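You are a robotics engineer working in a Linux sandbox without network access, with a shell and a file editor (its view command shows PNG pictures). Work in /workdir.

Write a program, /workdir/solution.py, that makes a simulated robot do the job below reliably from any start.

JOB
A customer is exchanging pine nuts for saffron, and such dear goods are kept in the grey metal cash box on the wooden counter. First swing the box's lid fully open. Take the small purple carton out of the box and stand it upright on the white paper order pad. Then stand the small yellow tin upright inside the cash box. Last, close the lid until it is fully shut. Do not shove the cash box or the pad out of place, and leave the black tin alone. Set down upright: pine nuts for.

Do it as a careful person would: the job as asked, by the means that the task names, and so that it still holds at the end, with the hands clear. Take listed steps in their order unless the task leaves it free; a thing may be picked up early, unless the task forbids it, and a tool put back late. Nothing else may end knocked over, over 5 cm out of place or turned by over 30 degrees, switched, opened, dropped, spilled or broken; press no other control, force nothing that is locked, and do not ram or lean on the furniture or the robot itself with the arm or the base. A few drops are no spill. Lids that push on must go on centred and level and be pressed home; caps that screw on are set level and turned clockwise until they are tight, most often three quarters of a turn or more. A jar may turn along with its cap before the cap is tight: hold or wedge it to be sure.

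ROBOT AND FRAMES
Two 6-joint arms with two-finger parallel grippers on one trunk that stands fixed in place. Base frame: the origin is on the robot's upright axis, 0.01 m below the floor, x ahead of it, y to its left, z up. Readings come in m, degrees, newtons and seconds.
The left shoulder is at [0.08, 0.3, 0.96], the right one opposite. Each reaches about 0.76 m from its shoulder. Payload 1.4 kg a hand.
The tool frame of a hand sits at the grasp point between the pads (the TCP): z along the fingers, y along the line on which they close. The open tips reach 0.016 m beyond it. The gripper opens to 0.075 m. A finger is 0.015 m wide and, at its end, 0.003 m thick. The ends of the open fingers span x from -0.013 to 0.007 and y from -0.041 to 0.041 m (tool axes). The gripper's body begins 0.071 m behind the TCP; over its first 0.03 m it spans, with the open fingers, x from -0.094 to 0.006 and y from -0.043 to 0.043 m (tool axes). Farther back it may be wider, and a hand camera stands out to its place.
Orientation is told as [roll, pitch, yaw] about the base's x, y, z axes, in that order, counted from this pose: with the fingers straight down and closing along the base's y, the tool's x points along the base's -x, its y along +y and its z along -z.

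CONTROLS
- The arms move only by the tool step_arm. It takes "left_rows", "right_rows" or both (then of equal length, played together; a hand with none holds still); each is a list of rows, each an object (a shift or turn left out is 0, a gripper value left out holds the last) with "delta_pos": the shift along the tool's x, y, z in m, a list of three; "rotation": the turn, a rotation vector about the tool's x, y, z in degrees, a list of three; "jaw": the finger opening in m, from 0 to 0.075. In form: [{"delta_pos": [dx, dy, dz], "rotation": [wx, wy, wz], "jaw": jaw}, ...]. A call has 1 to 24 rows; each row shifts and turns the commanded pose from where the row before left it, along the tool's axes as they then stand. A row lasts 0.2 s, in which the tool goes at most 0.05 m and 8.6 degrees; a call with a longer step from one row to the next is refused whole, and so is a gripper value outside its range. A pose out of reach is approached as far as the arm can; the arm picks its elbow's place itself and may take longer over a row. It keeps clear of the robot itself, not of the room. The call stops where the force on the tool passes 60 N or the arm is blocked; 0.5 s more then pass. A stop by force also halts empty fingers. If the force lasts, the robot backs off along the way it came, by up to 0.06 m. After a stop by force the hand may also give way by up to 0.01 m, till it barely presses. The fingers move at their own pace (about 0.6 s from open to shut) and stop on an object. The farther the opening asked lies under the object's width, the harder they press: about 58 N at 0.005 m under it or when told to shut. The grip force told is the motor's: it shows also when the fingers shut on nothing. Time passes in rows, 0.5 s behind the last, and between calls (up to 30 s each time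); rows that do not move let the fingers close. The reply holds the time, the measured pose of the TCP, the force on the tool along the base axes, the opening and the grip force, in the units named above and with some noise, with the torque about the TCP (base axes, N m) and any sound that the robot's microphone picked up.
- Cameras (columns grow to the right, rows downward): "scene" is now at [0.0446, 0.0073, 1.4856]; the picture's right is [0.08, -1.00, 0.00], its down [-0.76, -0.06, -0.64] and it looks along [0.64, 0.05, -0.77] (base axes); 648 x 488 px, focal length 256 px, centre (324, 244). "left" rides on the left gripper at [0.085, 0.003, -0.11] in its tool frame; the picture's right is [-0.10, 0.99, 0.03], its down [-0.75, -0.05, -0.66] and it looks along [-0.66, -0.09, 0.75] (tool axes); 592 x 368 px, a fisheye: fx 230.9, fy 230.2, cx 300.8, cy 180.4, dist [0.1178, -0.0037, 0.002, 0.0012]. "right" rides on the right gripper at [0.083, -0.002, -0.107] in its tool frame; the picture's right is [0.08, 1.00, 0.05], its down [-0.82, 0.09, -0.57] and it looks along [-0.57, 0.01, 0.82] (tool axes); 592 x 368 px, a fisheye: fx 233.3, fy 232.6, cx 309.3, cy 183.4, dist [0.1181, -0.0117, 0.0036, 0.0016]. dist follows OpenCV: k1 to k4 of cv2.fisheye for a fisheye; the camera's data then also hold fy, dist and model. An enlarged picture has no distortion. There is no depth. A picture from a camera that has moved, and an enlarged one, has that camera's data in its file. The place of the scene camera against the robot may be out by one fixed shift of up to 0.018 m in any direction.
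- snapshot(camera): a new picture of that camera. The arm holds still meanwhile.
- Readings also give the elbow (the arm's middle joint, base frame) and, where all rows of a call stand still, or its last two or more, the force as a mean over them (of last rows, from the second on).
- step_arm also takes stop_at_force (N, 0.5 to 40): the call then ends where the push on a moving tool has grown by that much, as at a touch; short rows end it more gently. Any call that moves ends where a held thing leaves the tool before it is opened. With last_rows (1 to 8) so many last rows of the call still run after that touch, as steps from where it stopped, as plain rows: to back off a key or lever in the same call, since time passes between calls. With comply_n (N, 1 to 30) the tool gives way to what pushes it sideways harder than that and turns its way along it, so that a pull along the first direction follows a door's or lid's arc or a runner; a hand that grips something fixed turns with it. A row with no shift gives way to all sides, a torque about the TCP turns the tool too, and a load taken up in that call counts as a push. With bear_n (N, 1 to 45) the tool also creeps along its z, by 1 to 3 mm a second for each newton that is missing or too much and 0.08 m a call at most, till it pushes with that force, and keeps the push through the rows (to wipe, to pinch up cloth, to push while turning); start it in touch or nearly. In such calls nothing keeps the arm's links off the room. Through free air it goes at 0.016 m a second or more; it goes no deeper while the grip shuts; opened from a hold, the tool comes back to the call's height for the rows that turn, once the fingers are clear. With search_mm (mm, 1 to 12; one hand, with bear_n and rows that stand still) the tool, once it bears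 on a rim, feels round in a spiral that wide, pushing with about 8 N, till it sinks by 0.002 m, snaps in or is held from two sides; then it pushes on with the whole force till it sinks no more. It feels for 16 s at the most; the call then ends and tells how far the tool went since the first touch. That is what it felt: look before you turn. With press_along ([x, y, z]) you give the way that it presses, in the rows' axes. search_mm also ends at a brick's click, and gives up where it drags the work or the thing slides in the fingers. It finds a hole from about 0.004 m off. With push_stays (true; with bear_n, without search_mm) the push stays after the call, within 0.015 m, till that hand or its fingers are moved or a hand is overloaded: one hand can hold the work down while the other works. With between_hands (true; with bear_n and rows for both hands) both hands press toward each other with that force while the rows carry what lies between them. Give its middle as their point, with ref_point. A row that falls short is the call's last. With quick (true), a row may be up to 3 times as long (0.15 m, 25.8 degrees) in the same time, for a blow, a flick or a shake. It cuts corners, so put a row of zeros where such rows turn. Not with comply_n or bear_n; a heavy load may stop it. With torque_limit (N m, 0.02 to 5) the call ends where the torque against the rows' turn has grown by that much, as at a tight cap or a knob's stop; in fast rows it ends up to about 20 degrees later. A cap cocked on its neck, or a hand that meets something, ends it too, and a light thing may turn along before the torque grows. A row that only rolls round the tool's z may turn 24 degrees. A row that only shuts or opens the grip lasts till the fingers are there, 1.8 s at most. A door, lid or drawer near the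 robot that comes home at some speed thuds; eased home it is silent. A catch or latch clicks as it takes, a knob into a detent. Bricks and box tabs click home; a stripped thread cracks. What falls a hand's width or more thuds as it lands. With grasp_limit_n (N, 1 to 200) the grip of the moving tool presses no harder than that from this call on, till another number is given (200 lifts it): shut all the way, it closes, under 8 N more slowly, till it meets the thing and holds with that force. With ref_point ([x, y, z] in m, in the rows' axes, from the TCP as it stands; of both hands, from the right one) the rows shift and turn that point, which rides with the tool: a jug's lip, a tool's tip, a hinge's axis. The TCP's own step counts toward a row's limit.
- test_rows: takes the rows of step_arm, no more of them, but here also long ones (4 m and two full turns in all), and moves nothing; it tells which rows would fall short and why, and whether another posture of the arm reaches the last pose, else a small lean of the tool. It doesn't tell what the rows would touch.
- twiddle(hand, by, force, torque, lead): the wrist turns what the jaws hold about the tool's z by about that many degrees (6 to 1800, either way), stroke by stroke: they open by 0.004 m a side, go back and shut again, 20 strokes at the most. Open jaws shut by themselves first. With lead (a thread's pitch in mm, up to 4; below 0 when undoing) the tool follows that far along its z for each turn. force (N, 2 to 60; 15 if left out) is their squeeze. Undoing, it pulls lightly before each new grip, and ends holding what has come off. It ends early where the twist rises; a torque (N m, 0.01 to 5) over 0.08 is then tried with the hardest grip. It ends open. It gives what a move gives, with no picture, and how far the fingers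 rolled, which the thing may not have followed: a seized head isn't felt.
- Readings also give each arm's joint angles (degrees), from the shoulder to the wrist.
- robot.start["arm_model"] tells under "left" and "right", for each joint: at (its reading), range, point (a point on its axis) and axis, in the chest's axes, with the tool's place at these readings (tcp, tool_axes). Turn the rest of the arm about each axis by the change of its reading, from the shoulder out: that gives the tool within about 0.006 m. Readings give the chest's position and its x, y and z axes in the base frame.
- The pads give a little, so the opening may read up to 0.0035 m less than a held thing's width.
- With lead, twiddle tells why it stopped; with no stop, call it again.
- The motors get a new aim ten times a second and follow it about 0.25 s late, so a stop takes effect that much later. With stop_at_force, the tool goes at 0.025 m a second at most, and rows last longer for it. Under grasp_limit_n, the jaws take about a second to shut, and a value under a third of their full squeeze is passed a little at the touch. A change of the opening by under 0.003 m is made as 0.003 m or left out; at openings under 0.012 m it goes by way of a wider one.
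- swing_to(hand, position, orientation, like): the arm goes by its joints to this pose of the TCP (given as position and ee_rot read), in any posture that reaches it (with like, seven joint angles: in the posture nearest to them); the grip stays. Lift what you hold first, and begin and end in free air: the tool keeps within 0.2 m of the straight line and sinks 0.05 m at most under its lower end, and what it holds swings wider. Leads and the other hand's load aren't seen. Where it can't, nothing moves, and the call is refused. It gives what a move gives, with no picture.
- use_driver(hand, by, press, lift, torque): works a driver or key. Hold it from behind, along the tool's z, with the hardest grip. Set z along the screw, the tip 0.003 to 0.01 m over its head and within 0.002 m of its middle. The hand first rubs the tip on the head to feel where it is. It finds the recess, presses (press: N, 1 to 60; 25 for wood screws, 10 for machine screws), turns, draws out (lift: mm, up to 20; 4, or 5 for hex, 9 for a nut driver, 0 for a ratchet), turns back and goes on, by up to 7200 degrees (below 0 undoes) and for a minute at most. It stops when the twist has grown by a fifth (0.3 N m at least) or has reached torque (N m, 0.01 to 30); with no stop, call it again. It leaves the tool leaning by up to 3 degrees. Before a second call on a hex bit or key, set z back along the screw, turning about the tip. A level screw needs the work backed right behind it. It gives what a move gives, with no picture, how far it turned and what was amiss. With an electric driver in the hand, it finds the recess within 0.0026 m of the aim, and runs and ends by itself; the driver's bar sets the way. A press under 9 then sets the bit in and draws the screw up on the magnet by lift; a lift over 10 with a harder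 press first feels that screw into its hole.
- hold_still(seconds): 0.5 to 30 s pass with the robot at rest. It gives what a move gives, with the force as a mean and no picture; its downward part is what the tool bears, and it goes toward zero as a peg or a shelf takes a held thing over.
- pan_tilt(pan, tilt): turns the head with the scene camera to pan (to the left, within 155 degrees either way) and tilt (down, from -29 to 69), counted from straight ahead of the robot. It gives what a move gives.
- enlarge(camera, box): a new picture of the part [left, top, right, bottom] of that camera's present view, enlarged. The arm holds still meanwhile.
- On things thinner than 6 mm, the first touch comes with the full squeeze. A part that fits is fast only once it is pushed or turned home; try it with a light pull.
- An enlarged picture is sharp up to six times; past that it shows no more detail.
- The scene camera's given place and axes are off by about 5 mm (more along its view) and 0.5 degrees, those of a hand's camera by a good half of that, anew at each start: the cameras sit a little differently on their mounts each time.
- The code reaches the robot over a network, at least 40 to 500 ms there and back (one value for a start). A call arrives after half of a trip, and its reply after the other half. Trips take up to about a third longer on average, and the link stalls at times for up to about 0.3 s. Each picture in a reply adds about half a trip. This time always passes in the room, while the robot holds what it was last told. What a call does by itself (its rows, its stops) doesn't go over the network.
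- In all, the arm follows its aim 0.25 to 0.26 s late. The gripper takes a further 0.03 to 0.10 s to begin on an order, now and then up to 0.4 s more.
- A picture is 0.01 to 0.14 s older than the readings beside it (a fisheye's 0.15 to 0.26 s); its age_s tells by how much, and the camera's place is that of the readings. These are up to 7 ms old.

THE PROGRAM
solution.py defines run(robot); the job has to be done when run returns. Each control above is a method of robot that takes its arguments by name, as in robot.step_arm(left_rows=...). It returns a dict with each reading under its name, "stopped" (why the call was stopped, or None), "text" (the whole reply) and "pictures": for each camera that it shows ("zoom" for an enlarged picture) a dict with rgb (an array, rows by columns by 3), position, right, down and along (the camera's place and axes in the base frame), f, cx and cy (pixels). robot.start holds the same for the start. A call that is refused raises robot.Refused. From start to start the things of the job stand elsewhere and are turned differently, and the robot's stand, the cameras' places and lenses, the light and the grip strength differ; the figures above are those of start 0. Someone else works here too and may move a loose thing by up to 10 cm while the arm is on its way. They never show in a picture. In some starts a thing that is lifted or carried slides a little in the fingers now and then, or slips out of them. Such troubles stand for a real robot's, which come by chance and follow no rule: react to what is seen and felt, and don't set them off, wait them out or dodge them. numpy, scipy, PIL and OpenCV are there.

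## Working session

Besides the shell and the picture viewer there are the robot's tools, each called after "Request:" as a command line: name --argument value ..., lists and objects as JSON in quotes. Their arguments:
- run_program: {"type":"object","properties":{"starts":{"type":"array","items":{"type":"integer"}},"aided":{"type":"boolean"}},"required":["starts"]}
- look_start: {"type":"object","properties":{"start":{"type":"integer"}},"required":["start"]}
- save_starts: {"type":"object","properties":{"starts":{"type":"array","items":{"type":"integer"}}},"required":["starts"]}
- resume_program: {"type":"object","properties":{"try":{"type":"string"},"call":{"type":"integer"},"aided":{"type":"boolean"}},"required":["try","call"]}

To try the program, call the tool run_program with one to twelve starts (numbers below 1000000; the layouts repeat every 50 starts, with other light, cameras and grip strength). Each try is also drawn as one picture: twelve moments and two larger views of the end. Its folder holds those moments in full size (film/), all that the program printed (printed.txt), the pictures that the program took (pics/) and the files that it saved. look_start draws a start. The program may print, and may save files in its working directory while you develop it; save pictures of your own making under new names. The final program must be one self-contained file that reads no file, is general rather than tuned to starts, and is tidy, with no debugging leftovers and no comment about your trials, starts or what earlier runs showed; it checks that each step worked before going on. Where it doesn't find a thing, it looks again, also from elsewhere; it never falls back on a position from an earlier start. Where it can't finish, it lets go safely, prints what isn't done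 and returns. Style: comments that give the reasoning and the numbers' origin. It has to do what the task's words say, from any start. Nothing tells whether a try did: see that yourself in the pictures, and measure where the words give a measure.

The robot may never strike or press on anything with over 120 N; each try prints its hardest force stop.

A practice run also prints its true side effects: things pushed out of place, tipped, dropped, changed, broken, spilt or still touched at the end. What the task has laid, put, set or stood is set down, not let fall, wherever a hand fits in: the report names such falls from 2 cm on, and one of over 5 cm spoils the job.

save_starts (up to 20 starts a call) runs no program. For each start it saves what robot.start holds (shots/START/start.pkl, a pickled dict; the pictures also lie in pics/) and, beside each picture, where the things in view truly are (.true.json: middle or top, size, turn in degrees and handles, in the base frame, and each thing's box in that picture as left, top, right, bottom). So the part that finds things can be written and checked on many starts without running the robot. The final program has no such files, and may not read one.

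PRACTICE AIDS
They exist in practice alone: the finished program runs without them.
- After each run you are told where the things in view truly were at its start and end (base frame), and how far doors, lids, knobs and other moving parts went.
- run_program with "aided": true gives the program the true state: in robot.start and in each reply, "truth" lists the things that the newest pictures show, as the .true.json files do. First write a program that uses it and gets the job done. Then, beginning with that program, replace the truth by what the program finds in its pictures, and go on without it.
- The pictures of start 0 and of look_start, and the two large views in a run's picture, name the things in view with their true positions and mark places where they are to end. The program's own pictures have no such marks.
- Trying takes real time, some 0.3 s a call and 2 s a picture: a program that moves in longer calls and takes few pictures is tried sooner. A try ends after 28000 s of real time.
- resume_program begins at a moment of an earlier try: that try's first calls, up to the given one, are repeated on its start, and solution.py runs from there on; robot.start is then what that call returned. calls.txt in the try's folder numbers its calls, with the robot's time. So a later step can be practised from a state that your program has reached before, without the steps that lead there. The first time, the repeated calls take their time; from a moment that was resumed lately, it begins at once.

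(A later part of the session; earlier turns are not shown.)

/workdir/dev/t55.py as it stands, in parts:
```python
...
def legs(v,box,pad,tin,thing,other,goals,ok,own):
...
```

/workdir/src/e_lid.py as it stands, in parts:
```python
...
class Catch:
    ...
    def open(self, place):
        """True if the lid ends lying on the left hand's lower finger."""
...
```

```bash
cd /workdir && sed -n 1111,1400p solution.py
```

```text
    1.5 mm seam. So the left hand hooks a fingertip in there like a nail while
    the right one tugs at the lip. The left upper finger stops the lid's jump.
    """

    AJAR = 15               # degrees; the finger then lies under the lid's rim and above the carton
    REST = (7, 12)          # N up at the lip and down in the seam between tugs; 7 N keep a freed lid ajar
    TUGS = range(12, 49, 4)     # N; catches take up to about 42 N

    def __init__(self, swinger, lifter):
        self.swinger, self.lifter = swinger, lifter
        self.left, self.right = swinger.arm, lifter.arm
        self.nail = self.lip = None

    def strain(self, lift, down):
        """The aims for these forces.

        A push of half its load keeps the nail in the seam; the pinch and the counter's friction bear it.
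        The hands also pull apart along the seam, which helps their aims to pass each other.
        """
        push = np.interp(down, (0, 12, 44), (4.5, 7, 20)) * self.swinger.ahead
        apart = min(0.3 * lift, 5) * self.swinger.leftward
        return {self.left: self.left.pushing(*self.nail, push + apart - down * UP, self.swinger.lower_tip(OPEN)),
                self.right: self.right.pushing(*self.lip, lift * UP - apart - 0.7 * push, (0, 0, TIP))}

    def tug(self, lift):
        """The aims from rest up to a tug and back, 8 N apart; the box's own weight takes 4 N of it."""
        levels = np.linspace(self.REST, (lift, max(lift - 4, self.REST[1])), 2 + (lift - 8) // 8)
        return [self.strain(*forces) for forces in (*levels[1:], *levels[::-1])]

    def spread(self, spare):
        """Turn the hands apart until their aims can pass each other: in a tug these lie 0.3 m above and below them."""
        swinger, lifter = self.swinger, self.lifter
        for lifter.skew in range(6, 35, 4):
            swinger.nail_skew = -22 - lifter.skew / 2
            self.nail, self.lip = swinger.at_seam(0, 0.005, -spare), lifter.at_lip()
            way = [{self.left: swinger.at_seam(0.06, 0.03), self.right: lifter.at_lip(0.03)}, self.strain(0, 0),
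                   *self.tug(self.TUGS[-1])]
            if self.right.slack([lifter.at_lip(0.04, 0.08), lifter.at_lip(0.04), self.lip]) > 6 and can_pass(way):
                break

    def seat_nail(self):
        """Slide the fingertip down the lid's wall, slowly, or it would skip the seam. True if it stays there.

        Under load the hand reads some mm low; a tip that has skipped goes down by some cm.
        """
        swinger, left = self.swinger, self.left
        axes, self.lip = left.axes, (self.right.position, self.right.axes)
        for down in (2, 3, 4, 5, 6, 7, 9, 12):
            self.nail = left.position - swinger.tip()[1] * swinger.leftward, axes
            move_together(self.strain(2, down), 0.25)
        if -0.014 < swinger.tip()[2] < 0.008:
            return True
        self.relax()
        return False

    def relax(self):
        move_together({self.left: self.nail, self.right: self.lip})

    def pull(self):
        """Tug harder and harder; a lasting pull the robot would take for a blocked arm. True once the lid is ajar."""
        for lift in self.TUGS:
            aims, seated = self.tug(lift), self.swinger.tip()
            held = can_pass(aims) and play(aims, quick=True) and self.right.width > 0.004
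            ahead, _, up = self.swinger.tip() - seated
            # Back at rest, the hand is this much higher only if the lid has come with it.
            if held and self.right.position[2] > self.lip[0][2] + 0.012:
                return True
            # The lid's jump may tear the lip from the fingers, but then the nail has run in under it.
            if not held and ahead > max(0.012, -up):
                return True
            # It may also throw the nail out of the seam.
            if not held or up < -0.008:
                break
        self.relax()
        return False

    def hand_over(self):
        """Ease both hands off together and bring the nail's finger up under the lid."""
        swinger, lifter, (position, axes) = self.swinger, self.lifter, self.lip
        rim = swinger.rim(self.AJAR)
        move_together({self.left: swinger.hand(rim - 0.008 * UP, swinger.NAIL_TILT, 0.024),
                       self.right: self.right.pushing(position + rim - swinger.rim(0), axes, 3.5 * UP)})
        # A flatter finger bears the lid better, if the right hand's camera leaves room for that.
        for tilt in (55, swinger.NAIL_TILT):
            if move_together({self.left: swinger.bearing(self.AJAR, swinger.hand(rim, tilt, 0.026), 1)}, 3):
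                break

    def open(self, place):
        """True if the lid ends lying on the left hand's lower finger."""
        swinger, lifter = self.swinger, self.lifter
        if not swinger.locate():
            return False
        # About half of the left hand's correction is the head's error, and so holds for the right one too.
        lifter.seen, lifter.box = swinger.seen, swinger.seen.moved((swinger.box.foot - swinger.seen.foot) / 2)
        ajar = False
        if lifter.pinch_lip():
            lifter.draw_back(place)
            swinger.follow_box(lifter.seen)
            swinger.feel_top()
            for aside in (0, 0.005, 0.01):
                swinger.set_nail(aside)
                ajar = self.seat_nail() and self.pull()
                if ajar or self.right.was_stopped or self.right.width < 0.004:
                    break
        if ajar:
            self.hand_over()
        lifter.let_go()
        return ajar


# ---------------------------------------------------------------- carrying things

LIFT = 0.085                # a well held thing clears the tins and the box's wall (0.06) though the arm sags
CARRY = 0.125               # and this high, so does one that has slid down to the fingertips
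TILTS = (-45, -40, 10, 18, 25, 32, 40, 45, 50, 55, 60)  # those that lie 90 degrees apart can stand a thing up
AWKWARD, HOPELESS = 40, 150     # costs of a trip from which a detour is sought, and from which it is given up

# A stance is the TCP's x, y and z with the hand's heading and tilt.
Grip = namedtuple("Grip", "cost arm thing stance width opening bite")


def pose_of(stance):
    return stance[:3], hand_axes(*stance[3:])


def shifted(stance, by):
    return stance + [*by, 0, 0]


def grip_stance(thing, heading, tilt, past, below):
    """A lying thing is taken nearer to its top end, and the fingertips stay off the counter."""
    spot = thing.foot + 0.008 * thing.axes[:, 2] + past * np.sign(tilt) * level(heading)
    return np.array([*spot[:2], thing.foot[2] + max(thing.height - below, TIP + 0.008), heading, tilt])


def within_reach(arm, stance):
    return np.array([*arm.reachable(*pose_of(stance)), *stance[3:]])


class Room:
    """What stands on the counter, as a cloud of points, and how a hand can get in between."""

    def __init__(self, view, box, solids, harmless, missed=()):
        """solids and harmless are lists of the points of known things; missed lists grips that did not take."""
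        self.missed = missed
        pitch, heights = 0.012, COUNTER + np.arange(0, 0.25, 0.03)
        xs, ys = np.arange(0.22, 0.85, pitch), np.arange(-0.55, box.foot[1] + 0.08, pitch)
        points = grid(xs, ys, heights).reshape(len(xs), len(ys), -1, 3)
        filled = view.sample(cv2.blur(view.wood * ramp(view.light, -1.1, -0.7), (5, 5)), points) < 0.45
        # The floor may have the colour of wood too, but the counter is the largest patch of it.
        patches = label(~filled[..., 0])[0]
        counter = patches == np.bincount(patches[patches > 0]).argmax()
        free = distance_transform_edt(np.pad(counter, 1), pitch)[1:-1, 1:-1] > 0.045
        behind_edge = np.logical_or.accumulate(counter)
        # The counter's front edge looks like 2 cm more of its top.
        inland = distance_transform_edt(behind_edge, pitch) - 0.02
        self.inland = RegularGridInterpolator((xs, ys), inland, bounds_error=False, fill_value=1.0)
        # A free spot is within the arms' reach and has room for half the carton's diagonal and an error of aim.
        free &= (inland > 0.045) & (xs[:, None] < 0.62) & (ys > -0.32)
        self.free_spots = [spot for spot in points[::3, ::3, 0][free[::3, ::3]]
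                           if np.linalg.norm(np.vstack(solids) - spot, axis=1).min() > 0.045]
        # Unknown things stand where neither wood nor a known thing shows. They are as high
        # as a tin at least, and may reach up for as long as no wood shows behind them.
        filled &= behind_edge[..., None]
        for known in solids + harmless:
            screen = Screen(view.eye, known.mean(0))
            filled[filled] = beyond_outline(screen.hull(known), screen.flat(points[filled])) > 0.008
        columns = np.logical_and.accumulate(filled, axis=2)
        columns[..., :3] = columns[..., :1]
        self.points = np.vstack([points[columns], *solids])

    def strain(self, arm, stance, opening):
        """The cost of going down to a stance.

        It counts joints near their limits, lack of spare reach, things near the hand, earlier
        misses and awkward angles. The weights only rank them: an easy stance costs
        under 10, and each mm by which the hand would graze something costs 3.
        """
        bearing, own = arm.bearing_of(stance[:3]), shifted(stance, arm.offset)
        position, axes = pose_of(own)
        slack = arm.slack([(position + 0.005 * UP, axes)])
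        if slack < 2 or stance[2] + axes[2] @ CAMERA < COUNTER + 0.025:
            return np.inf
        high = within_reach(arm, shifted(own, LIFT * UP))
        slack = min(slack, arm.slack([pose_of(high)]))
        if slack < 2:
            return np.inf
        spare = arm.slack([pose_of(shifted(own, 0.025 * UP + 0.02 * level(bearing)))])
        near = self.points[np.linalg.norm(self.points - stance[:3], axis=1) < 0.3] + arm.offset
        gap = min(hand_gap(near, *pose_of(each), opening) for each in (own, high))
        misses = sum(grip.arm is arm and (abs(grip.stance - stance) < [0.04, 0.04, 0.04, 20, 12]).all()
                     for grip in self.missed)
        return (8 * ramp(slack, 8, 0) + 22 * ramp(spare, 5, -40) + 10 * ramp(gap, 0.025, 0) + 8 * misses ** 2
                + 3000 * max(0.004 - gap, 0) + 0.2 * abs(stance[4] - 25) + 0.04 * abs(stance[3] - bearing))

    def grips(self, arms, things, wanted=None):
        """The cheapest grips on any of the things, the first being preferred.

        They are sorted by what cannot change while a thing is carried: the arm,
        the gripped width, the bite and the way in which the thing's top points in the hand.
        """
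        best = {}
        for arm, thing, tilt in product(arms, things, TILTS):
            bearing = arm.bearing_of(thing.foot)
            # A tin that slips may roll a hand's length, so spots near the counter's edge cost more.
            spot_cost = (20 * ramp(self.inland(thing.foot[:2])[0], 0.12, 0.05)
                         + 200 * min(np.linalg.norm(thing.foot - things[0].foot), 0.06))
            for (heading, width), bite in product(thing.holds(), thing.bites()[:1 + (tilt >= 40)]):
                key = arm, width, bite, *np.round(thing.axes[:, 2] @ hand_axes(heading, tilt), 2)
                if wanted is not None and key not in wanted:
                    continue
                stance = grip_stance(thing, bearing + wrap(heading - bearing), tilt, *bite)
                # Wide jaws forgive more error of aim, narrow ones fit in beside a wall.
                for opening in {min(width + play, OPEN) for play in (0.012, 0.026)}:
                    cost = (spot_cost + self.strain(arm, stance, opening) + 400 * (width + 0.026 - opening)
                            + 8 * thing.bites().index(bite))
                    if cost < (best[key].cost if key in best else HOPELESS):
                        best[key] = Grip(cost, arm, thing, stance, width, opening, bite)
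        return best

    def plan(self, arms, thing, goals, stops):
        """The cost of the trip and the grips with which to take the thing and to set it down.

        It goes upright to one of the goals, or else to a stop from which the
        other hand, or the same in a better posture, can take it on.
        """
        def placed(spots, lie=UPRIGHT):
            return [type(thing)(spot, heading, thing.scale, lie) for spot in spots for heading in thing.headings(lie)]

        def trip(starts, ends):
            return min(((starts[key].cost + ends[key].cost, starts[key], ends[key]) for key in starts if key in ends),
                       key=lambda option: option[0], default=(np.inf, None, None))

        # A thing that has fallen over is first stood up, wherever that is easy.
        here = self.grips(arms, [thing])
        there = self.grips(arms, placed(goals if thing.lie == UPRIGHT else [*goals, *stops]))
        best = trip(here, there)
        # Each further leg costs 20, for the risk of another slip.
        for stop in placed(stops, ON_FACE if thing.lie == ON_HEAD else thing.lie) if best[0] > AWKWARD else ():
            cost, take, put = trip(here, self.grips(arms, [stop], here))
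            if cost + 20 < best[0]:
                cost += 20 + trip(self.grips(arms, [stop], there), there)[0]
                best = min(best, (cost, take, put), key=lambda option: option[0])
        return best

    def go(self, arm, end, **options):
        """Move through the air to a stance, drawing the hand in on the way as far as keeps it clear."""
        heading, fingers = heading_of(np.cross(arm.aim_axes[:, 1], UP)), arm.aim_axes[:, 2]
        start = np.array([*arm.aim, heading, heading_of((-fingers[2], fingers @ level(heading)))])

        def path(pulls):
            corners = [start, *(shifted(stance, -pull * level(arm.bearing_of(stance[:3])))
                                for stance, pull in zip((start, end), pulls)), end]
            return [within_reach(arm, stance) for first, second in zip(corners, corners[1:])
                    for stance in np.linspace(first, second, 1 + int(np.ceil(
                        max(abs(second - first) / [0.02, 0.02, 0.02, 7, 7]))))[1:]]

        def risk(stances):
            poses = [pose_of(stance) for stance in stances]
            gaps = np.array([hand_gap(self.points + arm.offset, *pose, OPEN) for pose in poses])
            return (np.maximum(1 - gaps / 0.04, 0) ** 2).sum() + 0.01 * len(poses) + max(-arm.slack(poses), 0)

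        stances = min(map(path, product((0, 0.05, 0.1, 0.16), repeat=2)), key=risk)
        arm.follow([pose_of(stance) for stance in stances], **options)


class Errand:
    """Takes one thing with one hand and stands it elsewhere."""

    def __init__(self, room, take, put):
        self.room, self.take, self.put, self.arm, self.thing = room, take, put, take.arm, take.thing
        self.taken = False

    def do(self, fussy):
        """True if the thing was set down as planned, and so did not slip out on the way."""
        self.taken = self.pick_up()
        done = self.taken and self.holding() and self.deliver(fussy)
        self.room.go(self.arm, self.arm.home, jaw=OPEN)
        self.arm.renew_aim()
        return done

    def sight(self, expected, reach):
        """Where the hand's camera sees the thing, or None."""
        view = self.arm.look()
        # The cameras sit differently on their brackets; some need more distance to see so far down.
        for _ in range(3):
            if not view.shows(expected.middle):
                self.arm.shift(-0.025 * level(self.take.stance[3]), step=0.01)
                view = self.arm.look()
        image = expected.colour(view)
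```

```bash
cd /workdir && sed -n 1401,1663p solution.py
```

```text
        score, seen = expected.best_shift(view, image, Screen(view.eye, expected.middle).axes, reach)
        for _ in range(2):
            seen, share = seen.fitted(view, image, HAND_FREEDOM)
        if score < 0.2 or share < 0.15:
            return None
        # If the thing seems to lean, it is the hand that does, by up to 6 degrees that it does not read.
        plumb = from_rotvec(np.degrees(np.cross(seen.axes @ expected.axes[2], UP)))
        middle = self.arm.position + plumb @ (seen.middle - self.arm.position)
        heading = expected.heading + heading_of(plumb @ seen.axes @ expected.axes[0])
        return type(seen)(expected.foot + middle - expected.middle, heading, expected.scale, expected.lie)

    def over(self, thing, height):
        """The stance so high above the planned grip, on the thing as it is seen now."""
        heading, tilt = self.take.stance[3:] + [thing.heading - self.thing.heading, 0]
        return shifted(grip_stance(thing, heading, tilt, *self.take.bite), height * UP)

    def rise(self, top=LIFT + 0.01):
        """Go straight up from where the hand is, as far as the reach lets it."""
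        arm, axes = self.arm, self.arm.aim_axes
        low = np.array([*arm.aim[:2], arm.position[2]])
        arm.follow([(arm.reachable(low + height * UP, axes), axes) for height in np.linspace(0.01, top, 7)], step=0.01)

    def pick_up(self):
        """False if the jaws did not get hold of it."""
        arm, take = self.arm, self.take
        seen = self.thing.moved(arm.offset)
        self.room.go(arm, shifted(self.over(seen, LIFT), -0.04 * level(take.stance[3])), jaw=take.opening)
        seen = self.sight(seen, 0.045)
        if seen is None:
            return False
        # Head and hand disagree by up to 28 mm. More means that the thing has been moved, unless it repeats.
        offset = seen.foot - self.thing.foot
        surprise = min(np.linalg.norm((offset - known)[:2]) for known in (arm.offset, arm.doubted_offset))
        arm.doubted_offset = offset
        if surprise > 0.028:
            return False
        arm.offset = offset
        if arm.slack([pose_of(shifted(grip.stance, offset)) for grip in (take, self.put)]) < 0:
            return False
        across = level(take.stance[3] + 90)
        # The jaws open only some mm wider than the carton is long; if a tip lands on it, try to either side.
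        for aside in (0, 0, 0.003, -0.003):
            arm.move(*pose_of(within_reach(arm, self.over(seen, 0.052))), step=0.01)
            seen = self.sight(seen, 0.02)
            if seen is None:
                return False
            target, axes = pose_of(shifted(self.over(seen, 0), aside * across))
            arm.move(arm.aim, axes)
            arm.settle(target, 0.001, across[None])
            if arm.lower(target, steer=0.6):
                break
        else:
            self.rise()
            return False
        arm.offset = seen.foot - self.thing.foot
        arm.set_jaws(0, grasp_limit_n=seen.squeeze)
        # The pads give 3.5 mm, and the head misjudges sizes by some percent.
        if abs(arm.width - take.width) > 0.009:
            arm.set_jaws(take.opening)
            self.rise()
            return False
        self.rise(CARRY)
        return True

    def holding(self):
        """Jaws that have lost their thing close further."""
        return self.arm.width > self.take.width - 0.012

    def hang(self, grip):
        """How far the carried thing has slid down in the jaws, and how far its top overhangs its foot.

        A lean matters only toward a carton's broad face, onto which it falls from 30 degrees on.
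        """
        arm, heading = self.arm, grip.stance[3]
        view, due = arm.look(), grip.thing
        # Picture and thing ride with the hand, so take it as if the hand were in the grip's stance.
        back = pose_of(grip.stance)[1] @ arm.axes.T
        view.eye, view.axes = grip.stance[:3] + back @ (view.eye - arm.position), back @ view.axes
        image, guesses = due.colour(view), [(0, due)]
        if due.lie == UPRIGHT and grip.width > 1.5 * min(due.extent):
            guesses = [(lean, type(due)(due.foot, heading, due.scale, (0, lean, 0))) for lean in range(-40, 41, 10)]
        guesses = [(lean, guess.best_shift(view, image, np.array([level(heading), UP]), 0.045)[1])
                   for lean, guess in guesses]
        fits = [(lean, *guess.fitted(view, image, HAND_FREEDOM)) for lean, guess in [(0, due), *guesses]]
        lean, seen, share = max(fits, key=lambda fit: fit[2] - 0.002 * abs(fit[0]))
        # Some three quarters of the outline fit at any lean.
        if share < (0.8 if abs(lean) > 10 else 0.4):
            return 0.0, np.zeros(3)
        return (due.foot - seen.foot)[2], due.height * np.sin(np.radians(lean)) * (abs(lean) > 10) * level(heading)

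    def set_down(self, grip, sway):
        """Lower the thing until it stands, take the push off and let go. False if it has slipped out."""
        arm = self.arm
        stance = shifted(grip.stance, arm.offset + sway / 2)
        arm.follow([pose_of(within_reach(arm, shifted(stance, height * UP))) for height in (0.1, 0.08, 0.065)],
                   step=0.01)
        if self.holding() and arm.lower(stance[:3] + 0.015 * UP, steer=0.6):
            arm.lower(stance[:3] - 0.03 * UP)
        if sway.any():
            # Tip it upright about the edge on which it has landed. Under less than some N that would skid.
            upright = arm.position - sway - sway @ sway / (2 * grip.thing.height) * UP
            arm.follow([arm.pushing(arm.reachable(point, arm.axes), arm.axes, -6 * UP)
                        for point in (arm.position, upright)], step=0.004)
            arm.move(arm.position - 0.01 * UP, arm.axes, step=0.006)
        held = self.holding()
        arm.shift(0.005 * UP)
        arm.set_jaws(grip.opening)
        self.rise()
        return held

    def deliver(self, fussy):
        """True if the thing was set down at its new place."""
        if fussy:
            # After a slide of 2 cm only the fingertips hold it: put it back, to take it anew.
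            slid, sway = self.hang(self.take)
            if slid > 0.02:
                self.set_down(self.take, sway)
                return False
        self.room.go(self.arm, shifted(self.put.stance, self.arm.offset + CARRY * UP))
        return self.holding() and self.set_down(self.put, self.hang(self.put)[1])
# ---------------------------------------------------------------- the job

TRIES = 3                   # at the lid; each of them nudges the box by some mm
LEGS = 12                   # for one thing: standing it up takes three at most, and it may slip or be moved again


class Job:
    def __init__(self, robot):
        self.head, self.left, self.right = Head(robot), Arm(robot, "left"), Arm(robot, "right")
        self.arms = self.left, self.right
        self.lid = self.pad = self.lock_offset = None
        self.lid_is_up = False

    def find(self, kind):
        """Look for a thing with the head, then with the head turned, then with each hand."""
        for direction in ((), (12, 56), (-28, 44)):
            self.head.look(*direction)
            if thing := self.head.find(kind):
                return thing
        for arm in self.arms:
            arm.travel(arm.base + [0.3, -0.05 * arm.outward, 0.2], hand_axes(-35 * arm.outward, 35))
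            thing = search(arm.look(), kind)
            arm.park()
            if thing:
                return thing
        raise Failure(f"the {kind.name} is nowhere to be seen")

    def track_box(self):
        """Follow the box by its lock, which shows whether the lid is up or down."""
        self.head.look()
        box = self.lid.seen
        if lock := self.head.lock_of(box):
            self.lid.follow_box(box.moved(lock.foot - self.lock_offset - box.foot))

    def bring(self, kind, goals, arrived):
        """Carry a thing, in several legs if need be, until it has been set down and the head sees it stand there."""
        box, set_down, missed = self.lid.seen, True, []
        for _ in range(LEGS):
            thing = self.find(kind)
            if self.pad.is_gone(self.head.view):
                self.pad = self.find(Pad)
            if set_down and thing.lie == UPRIGHT and arrived(thing):
                return
            other = self.head.find(Tin if kind is Carton else Carton)
            solids = [box.cloud(Box.STOP * self.lid_is_up), *([other.points()] if other else [])]
            room = Room(self.head.view, box, solids, [self.pad.points(), thing.points()], missed)
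            # Both hands reach the near right quarter of the box's floor, which is 4 mm thick.
            floor = box.at(grid((-0.01, -0.03), (-0.04, -0.065), [0.004]))
            stops = [*room.free_spots, *(floor if self.lid_is_up else [])]
            cost, take, put = room.plan(self.arms, thing, goals(room, thing), stops)
            if take is None or take.cost + put.cost > HOPELESS:
                raise Failure(f"no hand can bring the {kind.name} to its place")
            errand = Errand(room, take, put)
            # A thing is not put back twice in a row for a poor hold.
            set_down = errand.do(fussy=set_down)
            missed = [] if errand.taken else [*missed, take]
        raise Failure(f"the {kind.name} does not get to its place")

    def open_lid(self):
        self.right.park()
        self.left.park()
        self.pad = self.find(Pad)
        place = self.find(Box).foot
        for attempt in range(TRIES):
            box = self.find(Box)
            if np.linalg.norm(box.foot - place) > 0.035:
                raise Failure("another try would shove the cash box out of place")
            self.lid = swinger = Swinger(self.left, self.head, box)
            self.lock_offset = (self.head.lock_of(box) or box.lock()).foot - box.foot
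            lifter = Lifter(self.right, self.head, box)
            catch = Catch(swinger, lifter)
            catch.spread(0.03 + 0.007 * attempt)
            # The tin is set aside only if it stands where the right hand has to work.
            self.bring(Tin, lambda room, tin: lifter.clear_spots(room.free_spots, tin), lifter.is_clear_of)
            if catch.open(place):
                swinger.swing_up(Catch.AJAR)
            else:
                self.left.withdraw()
            self.track_box()
            self.lid_is_up = self.head.sees_lid_up(swinger.seen)
            if self.lid_is_up:
                # The touches have told each arm how far the head's distances are off.
                for hand in (swinger, lifter):
                    hand.arm.offset = (hand.box.foot - hand.seen.foot) @ hand.ahead * hand.ahead
                return
        raise Failure("the lid does not come up")

    def take_carton_out(self, margin=0.018):
        """It has arrived when its middle is so far inside the pad's edges; 0.018 is half its thickness."""
        def spots(*_):
            """The pad's middle, or a little short of it at the end of the reach."""
            nearer = -level(self.right.bearing_of(self.pad.foot))
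            return [self.pad.foot + self.pad.height * UP + by * nearer for by in (0, 0.01, 0.02)]

        def on_pad(carton):
            """The head takes it to stand on the counter, so on the pad it is a little nearer than it seems."""
            ray = self.head.view.eye - self.pad.foot
            return self.pad.covers(carton.foot + ray * self.pad.height / ray[2], margin)

        self.bring(Carton, spots, on_pad)

    def check_carton(self):
        """Put the carton right again if anything has upset it meanwhile."""
        self.take_carton_out(margin=0.01)

    def put_tin_in(self):
        """Near the box's middle, where the lid's top clears it and the jaws clear the walls."""
        box = self.lid.seen
        self.bring(Tin, lambda *_: box.at(grid((-0.005, -0.025), (0, -0.03, -0.06), [0.004])),
                   lambda tin: box.covers(tin.foot, 0.015))
        self.check_carton()

    def close_lid(self):
        self.track_box()
        self.lid.close()
        self.lid_is_up = False
        self.check_carton()

    def stand_clear(self):
        """Ease off, set down what a hand still carries, let go and park."""
        move_together({arm: arm.attainable(arm.position, arm.axes) for arm in self.arms})
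        for arm in self.arms:
            # Carton and tin are wider than any part of the lid that is pinched.
            if arm.squeeze > 3 and arm.width > 0.025:
                arm.lower(COUNTER * UP)
            arm.set_jaws(min(arm.width + 0.02, OPEN))
        for arm in self.arms:
            arm.withdraw()


def run(robot):
    job = Job(robot)
    steps = [("open the lid", job.open_lid), ("stand the carton on the pad", job.take_carton_out),
             ("stand the tin in the box", job.put_tin_in), ("shut the lid", job.close_lid)]
    for number, (_, step) in enumerate(steps):
        try:
            step()
        except Exception as trouble:    # a Failure, a refused call or a picture that makes no sense
            with suppress(robot.Refused):
                job.stand_clear()
            print(f"Not done: {', '.join(name for name, _ in steps[number:])} ({trouble}).")
            return
    print("Done.")
```

```bash
cd /workdir && python - <<'E'
from PIL import Image, ImageDraw
import glob
W=Image.new('RGB',(5*280,6*180))
for r,d in enumerate(('117_start2005','117_start2048')):
    fs=sorted(glob.glob(f'runs/{d}/pics/*.png'))
    rs=[i for i,f in enumerate(fs) if 'right' in f]
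    sel=[f for f in fs[rs[-7]-1:rs[-1]+1] if 'scene' not in f][:15]
    print(d,[f.split('/')[-1][:-4] for f in sel])
    for i,f in enumerate(sel):
        im=Image.open(f).convert('RGB'); im.thumbnail((280,180))
        ImageDraw.Draw(im).text((3,3),d[9:]+' '+f.split('/')[-1][:-4],fill=(255,255,0))
        W.paste(im,((i%5)*280,(r*3+i//5)*180))
W.save('/tmp/legs.png')
E
for d in 117_start2005 117_start2048; do echo $d; awk '{print $4}' runs/$d/calls.txt | tail -112 | uniq -c | awk '{printf "%s x%s, ",$2,$1}'; echo; done
```

```text
117_start2005 ['275_zoom', '279_right', '282_right', '306_zoom', '307_zoom', '310_right', '314_right', '319_zoom', '320_zoom', '323_right', '326_right', '351_right']
117_start2048 ['195_right', '217_right', '220_right', '253_zoom', '256_zoom', '257_zoom', '261_right', '264_right', '289_zoom', '290_zoom', '293_right', '296_right', '319_right']
117_start2005
step_arm x9, swing_to x1, pan_tilt x1, snapshot x1, enlarge x2, step_arm x1, hold_still x1, snapshot x1, step_arm x1, hold_still x1, snapshot x1, step_arm x1, swing_to x1, pan_tilt x1, snapshot x1, enlarge x2, step_arm x1, hold_still x1, snapshot x1, step_arm x1, hold_still x1, snapshot x1, step_arm x21, hold_still x1, snapshot x1, step_arm x23, swing_to x1, pan_tilt x1, snapshot x1, enlarge x1, pan_tilt x1, snapshot x1, enlarge x1, pan_tilt x1, snapshot x1, enlarge x1, step_arm x18, swing_to x1, pan_tilt x1, snapshot x1, pan_tilt x1, snapshot x1, enlarge x1, 
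117_start2048
snapshot x1, step_arm x1, hold_still x1, snapshot x1, step_arm x20, swing_to x1, pan_tilt x1, snapshot x1, enlarge x2, step_arm x1, hold_still x1, snapshot x1, step_arm x1, hold_still x1, snapshot x1, step_arm x19, hold_still x1, snapshot x1, step_arm x21, swing_to x1, pan_tilt x1, snapshot x1, enlarge x1, pan_tilt x1, snapshot x1, enlarge x1, pan_tilt x1, snapshot x1, enlarge x1, step_arm x19, swing_to x1, pan_tilt x1, snapshot x1, pan_tilt x1, snapshot x1, enlarge x1, 
```

View /tmp/legs.png

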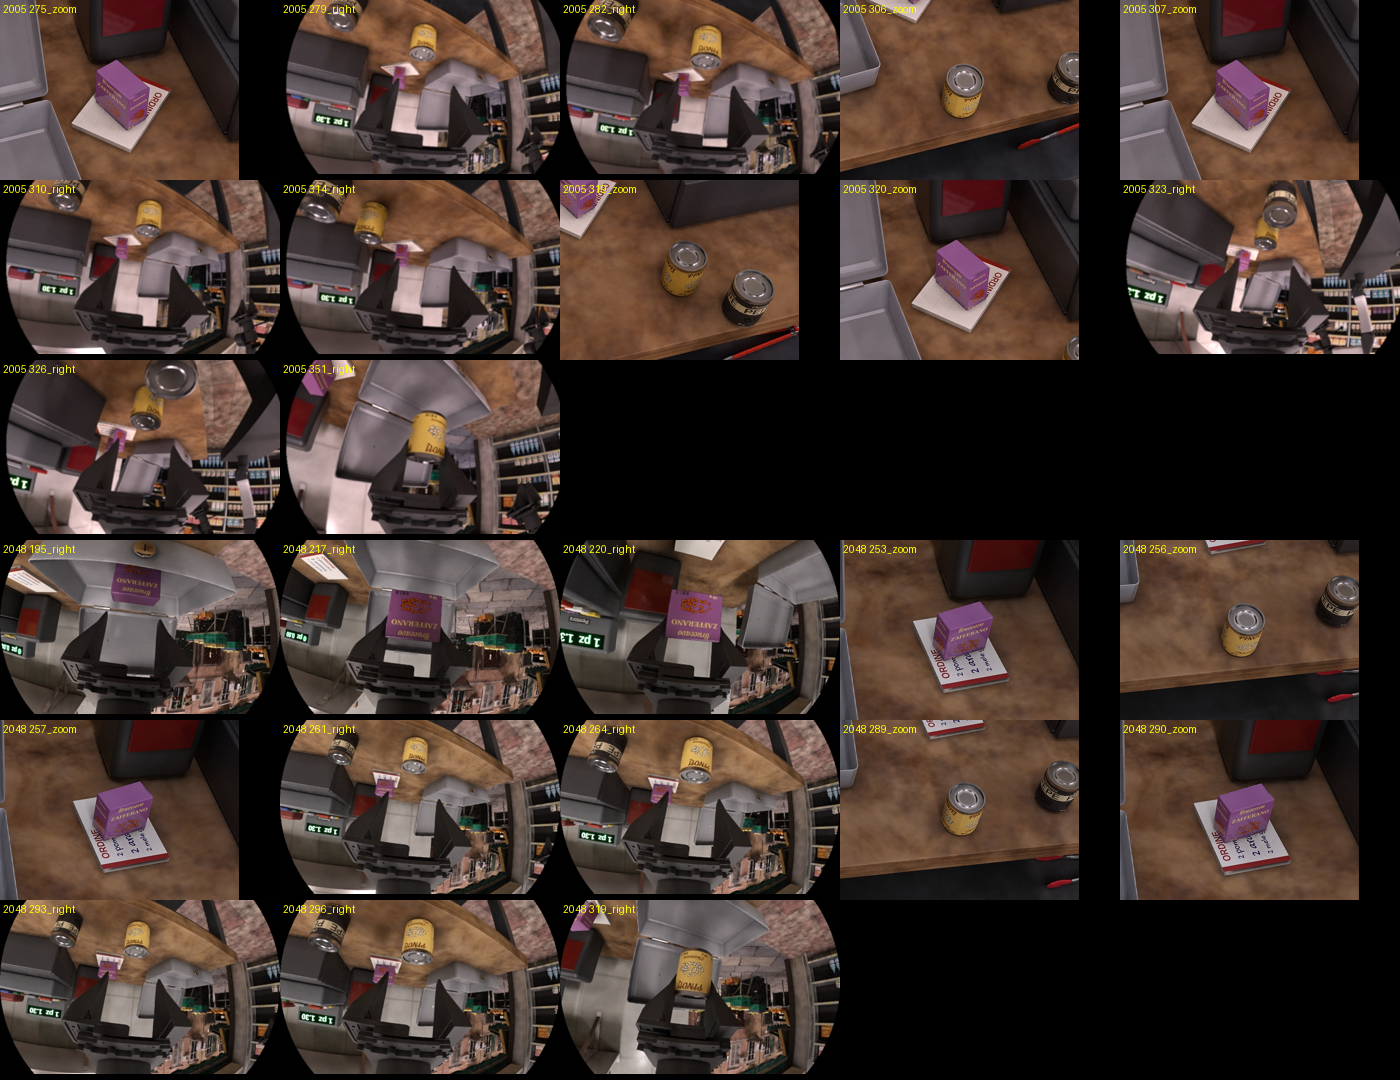

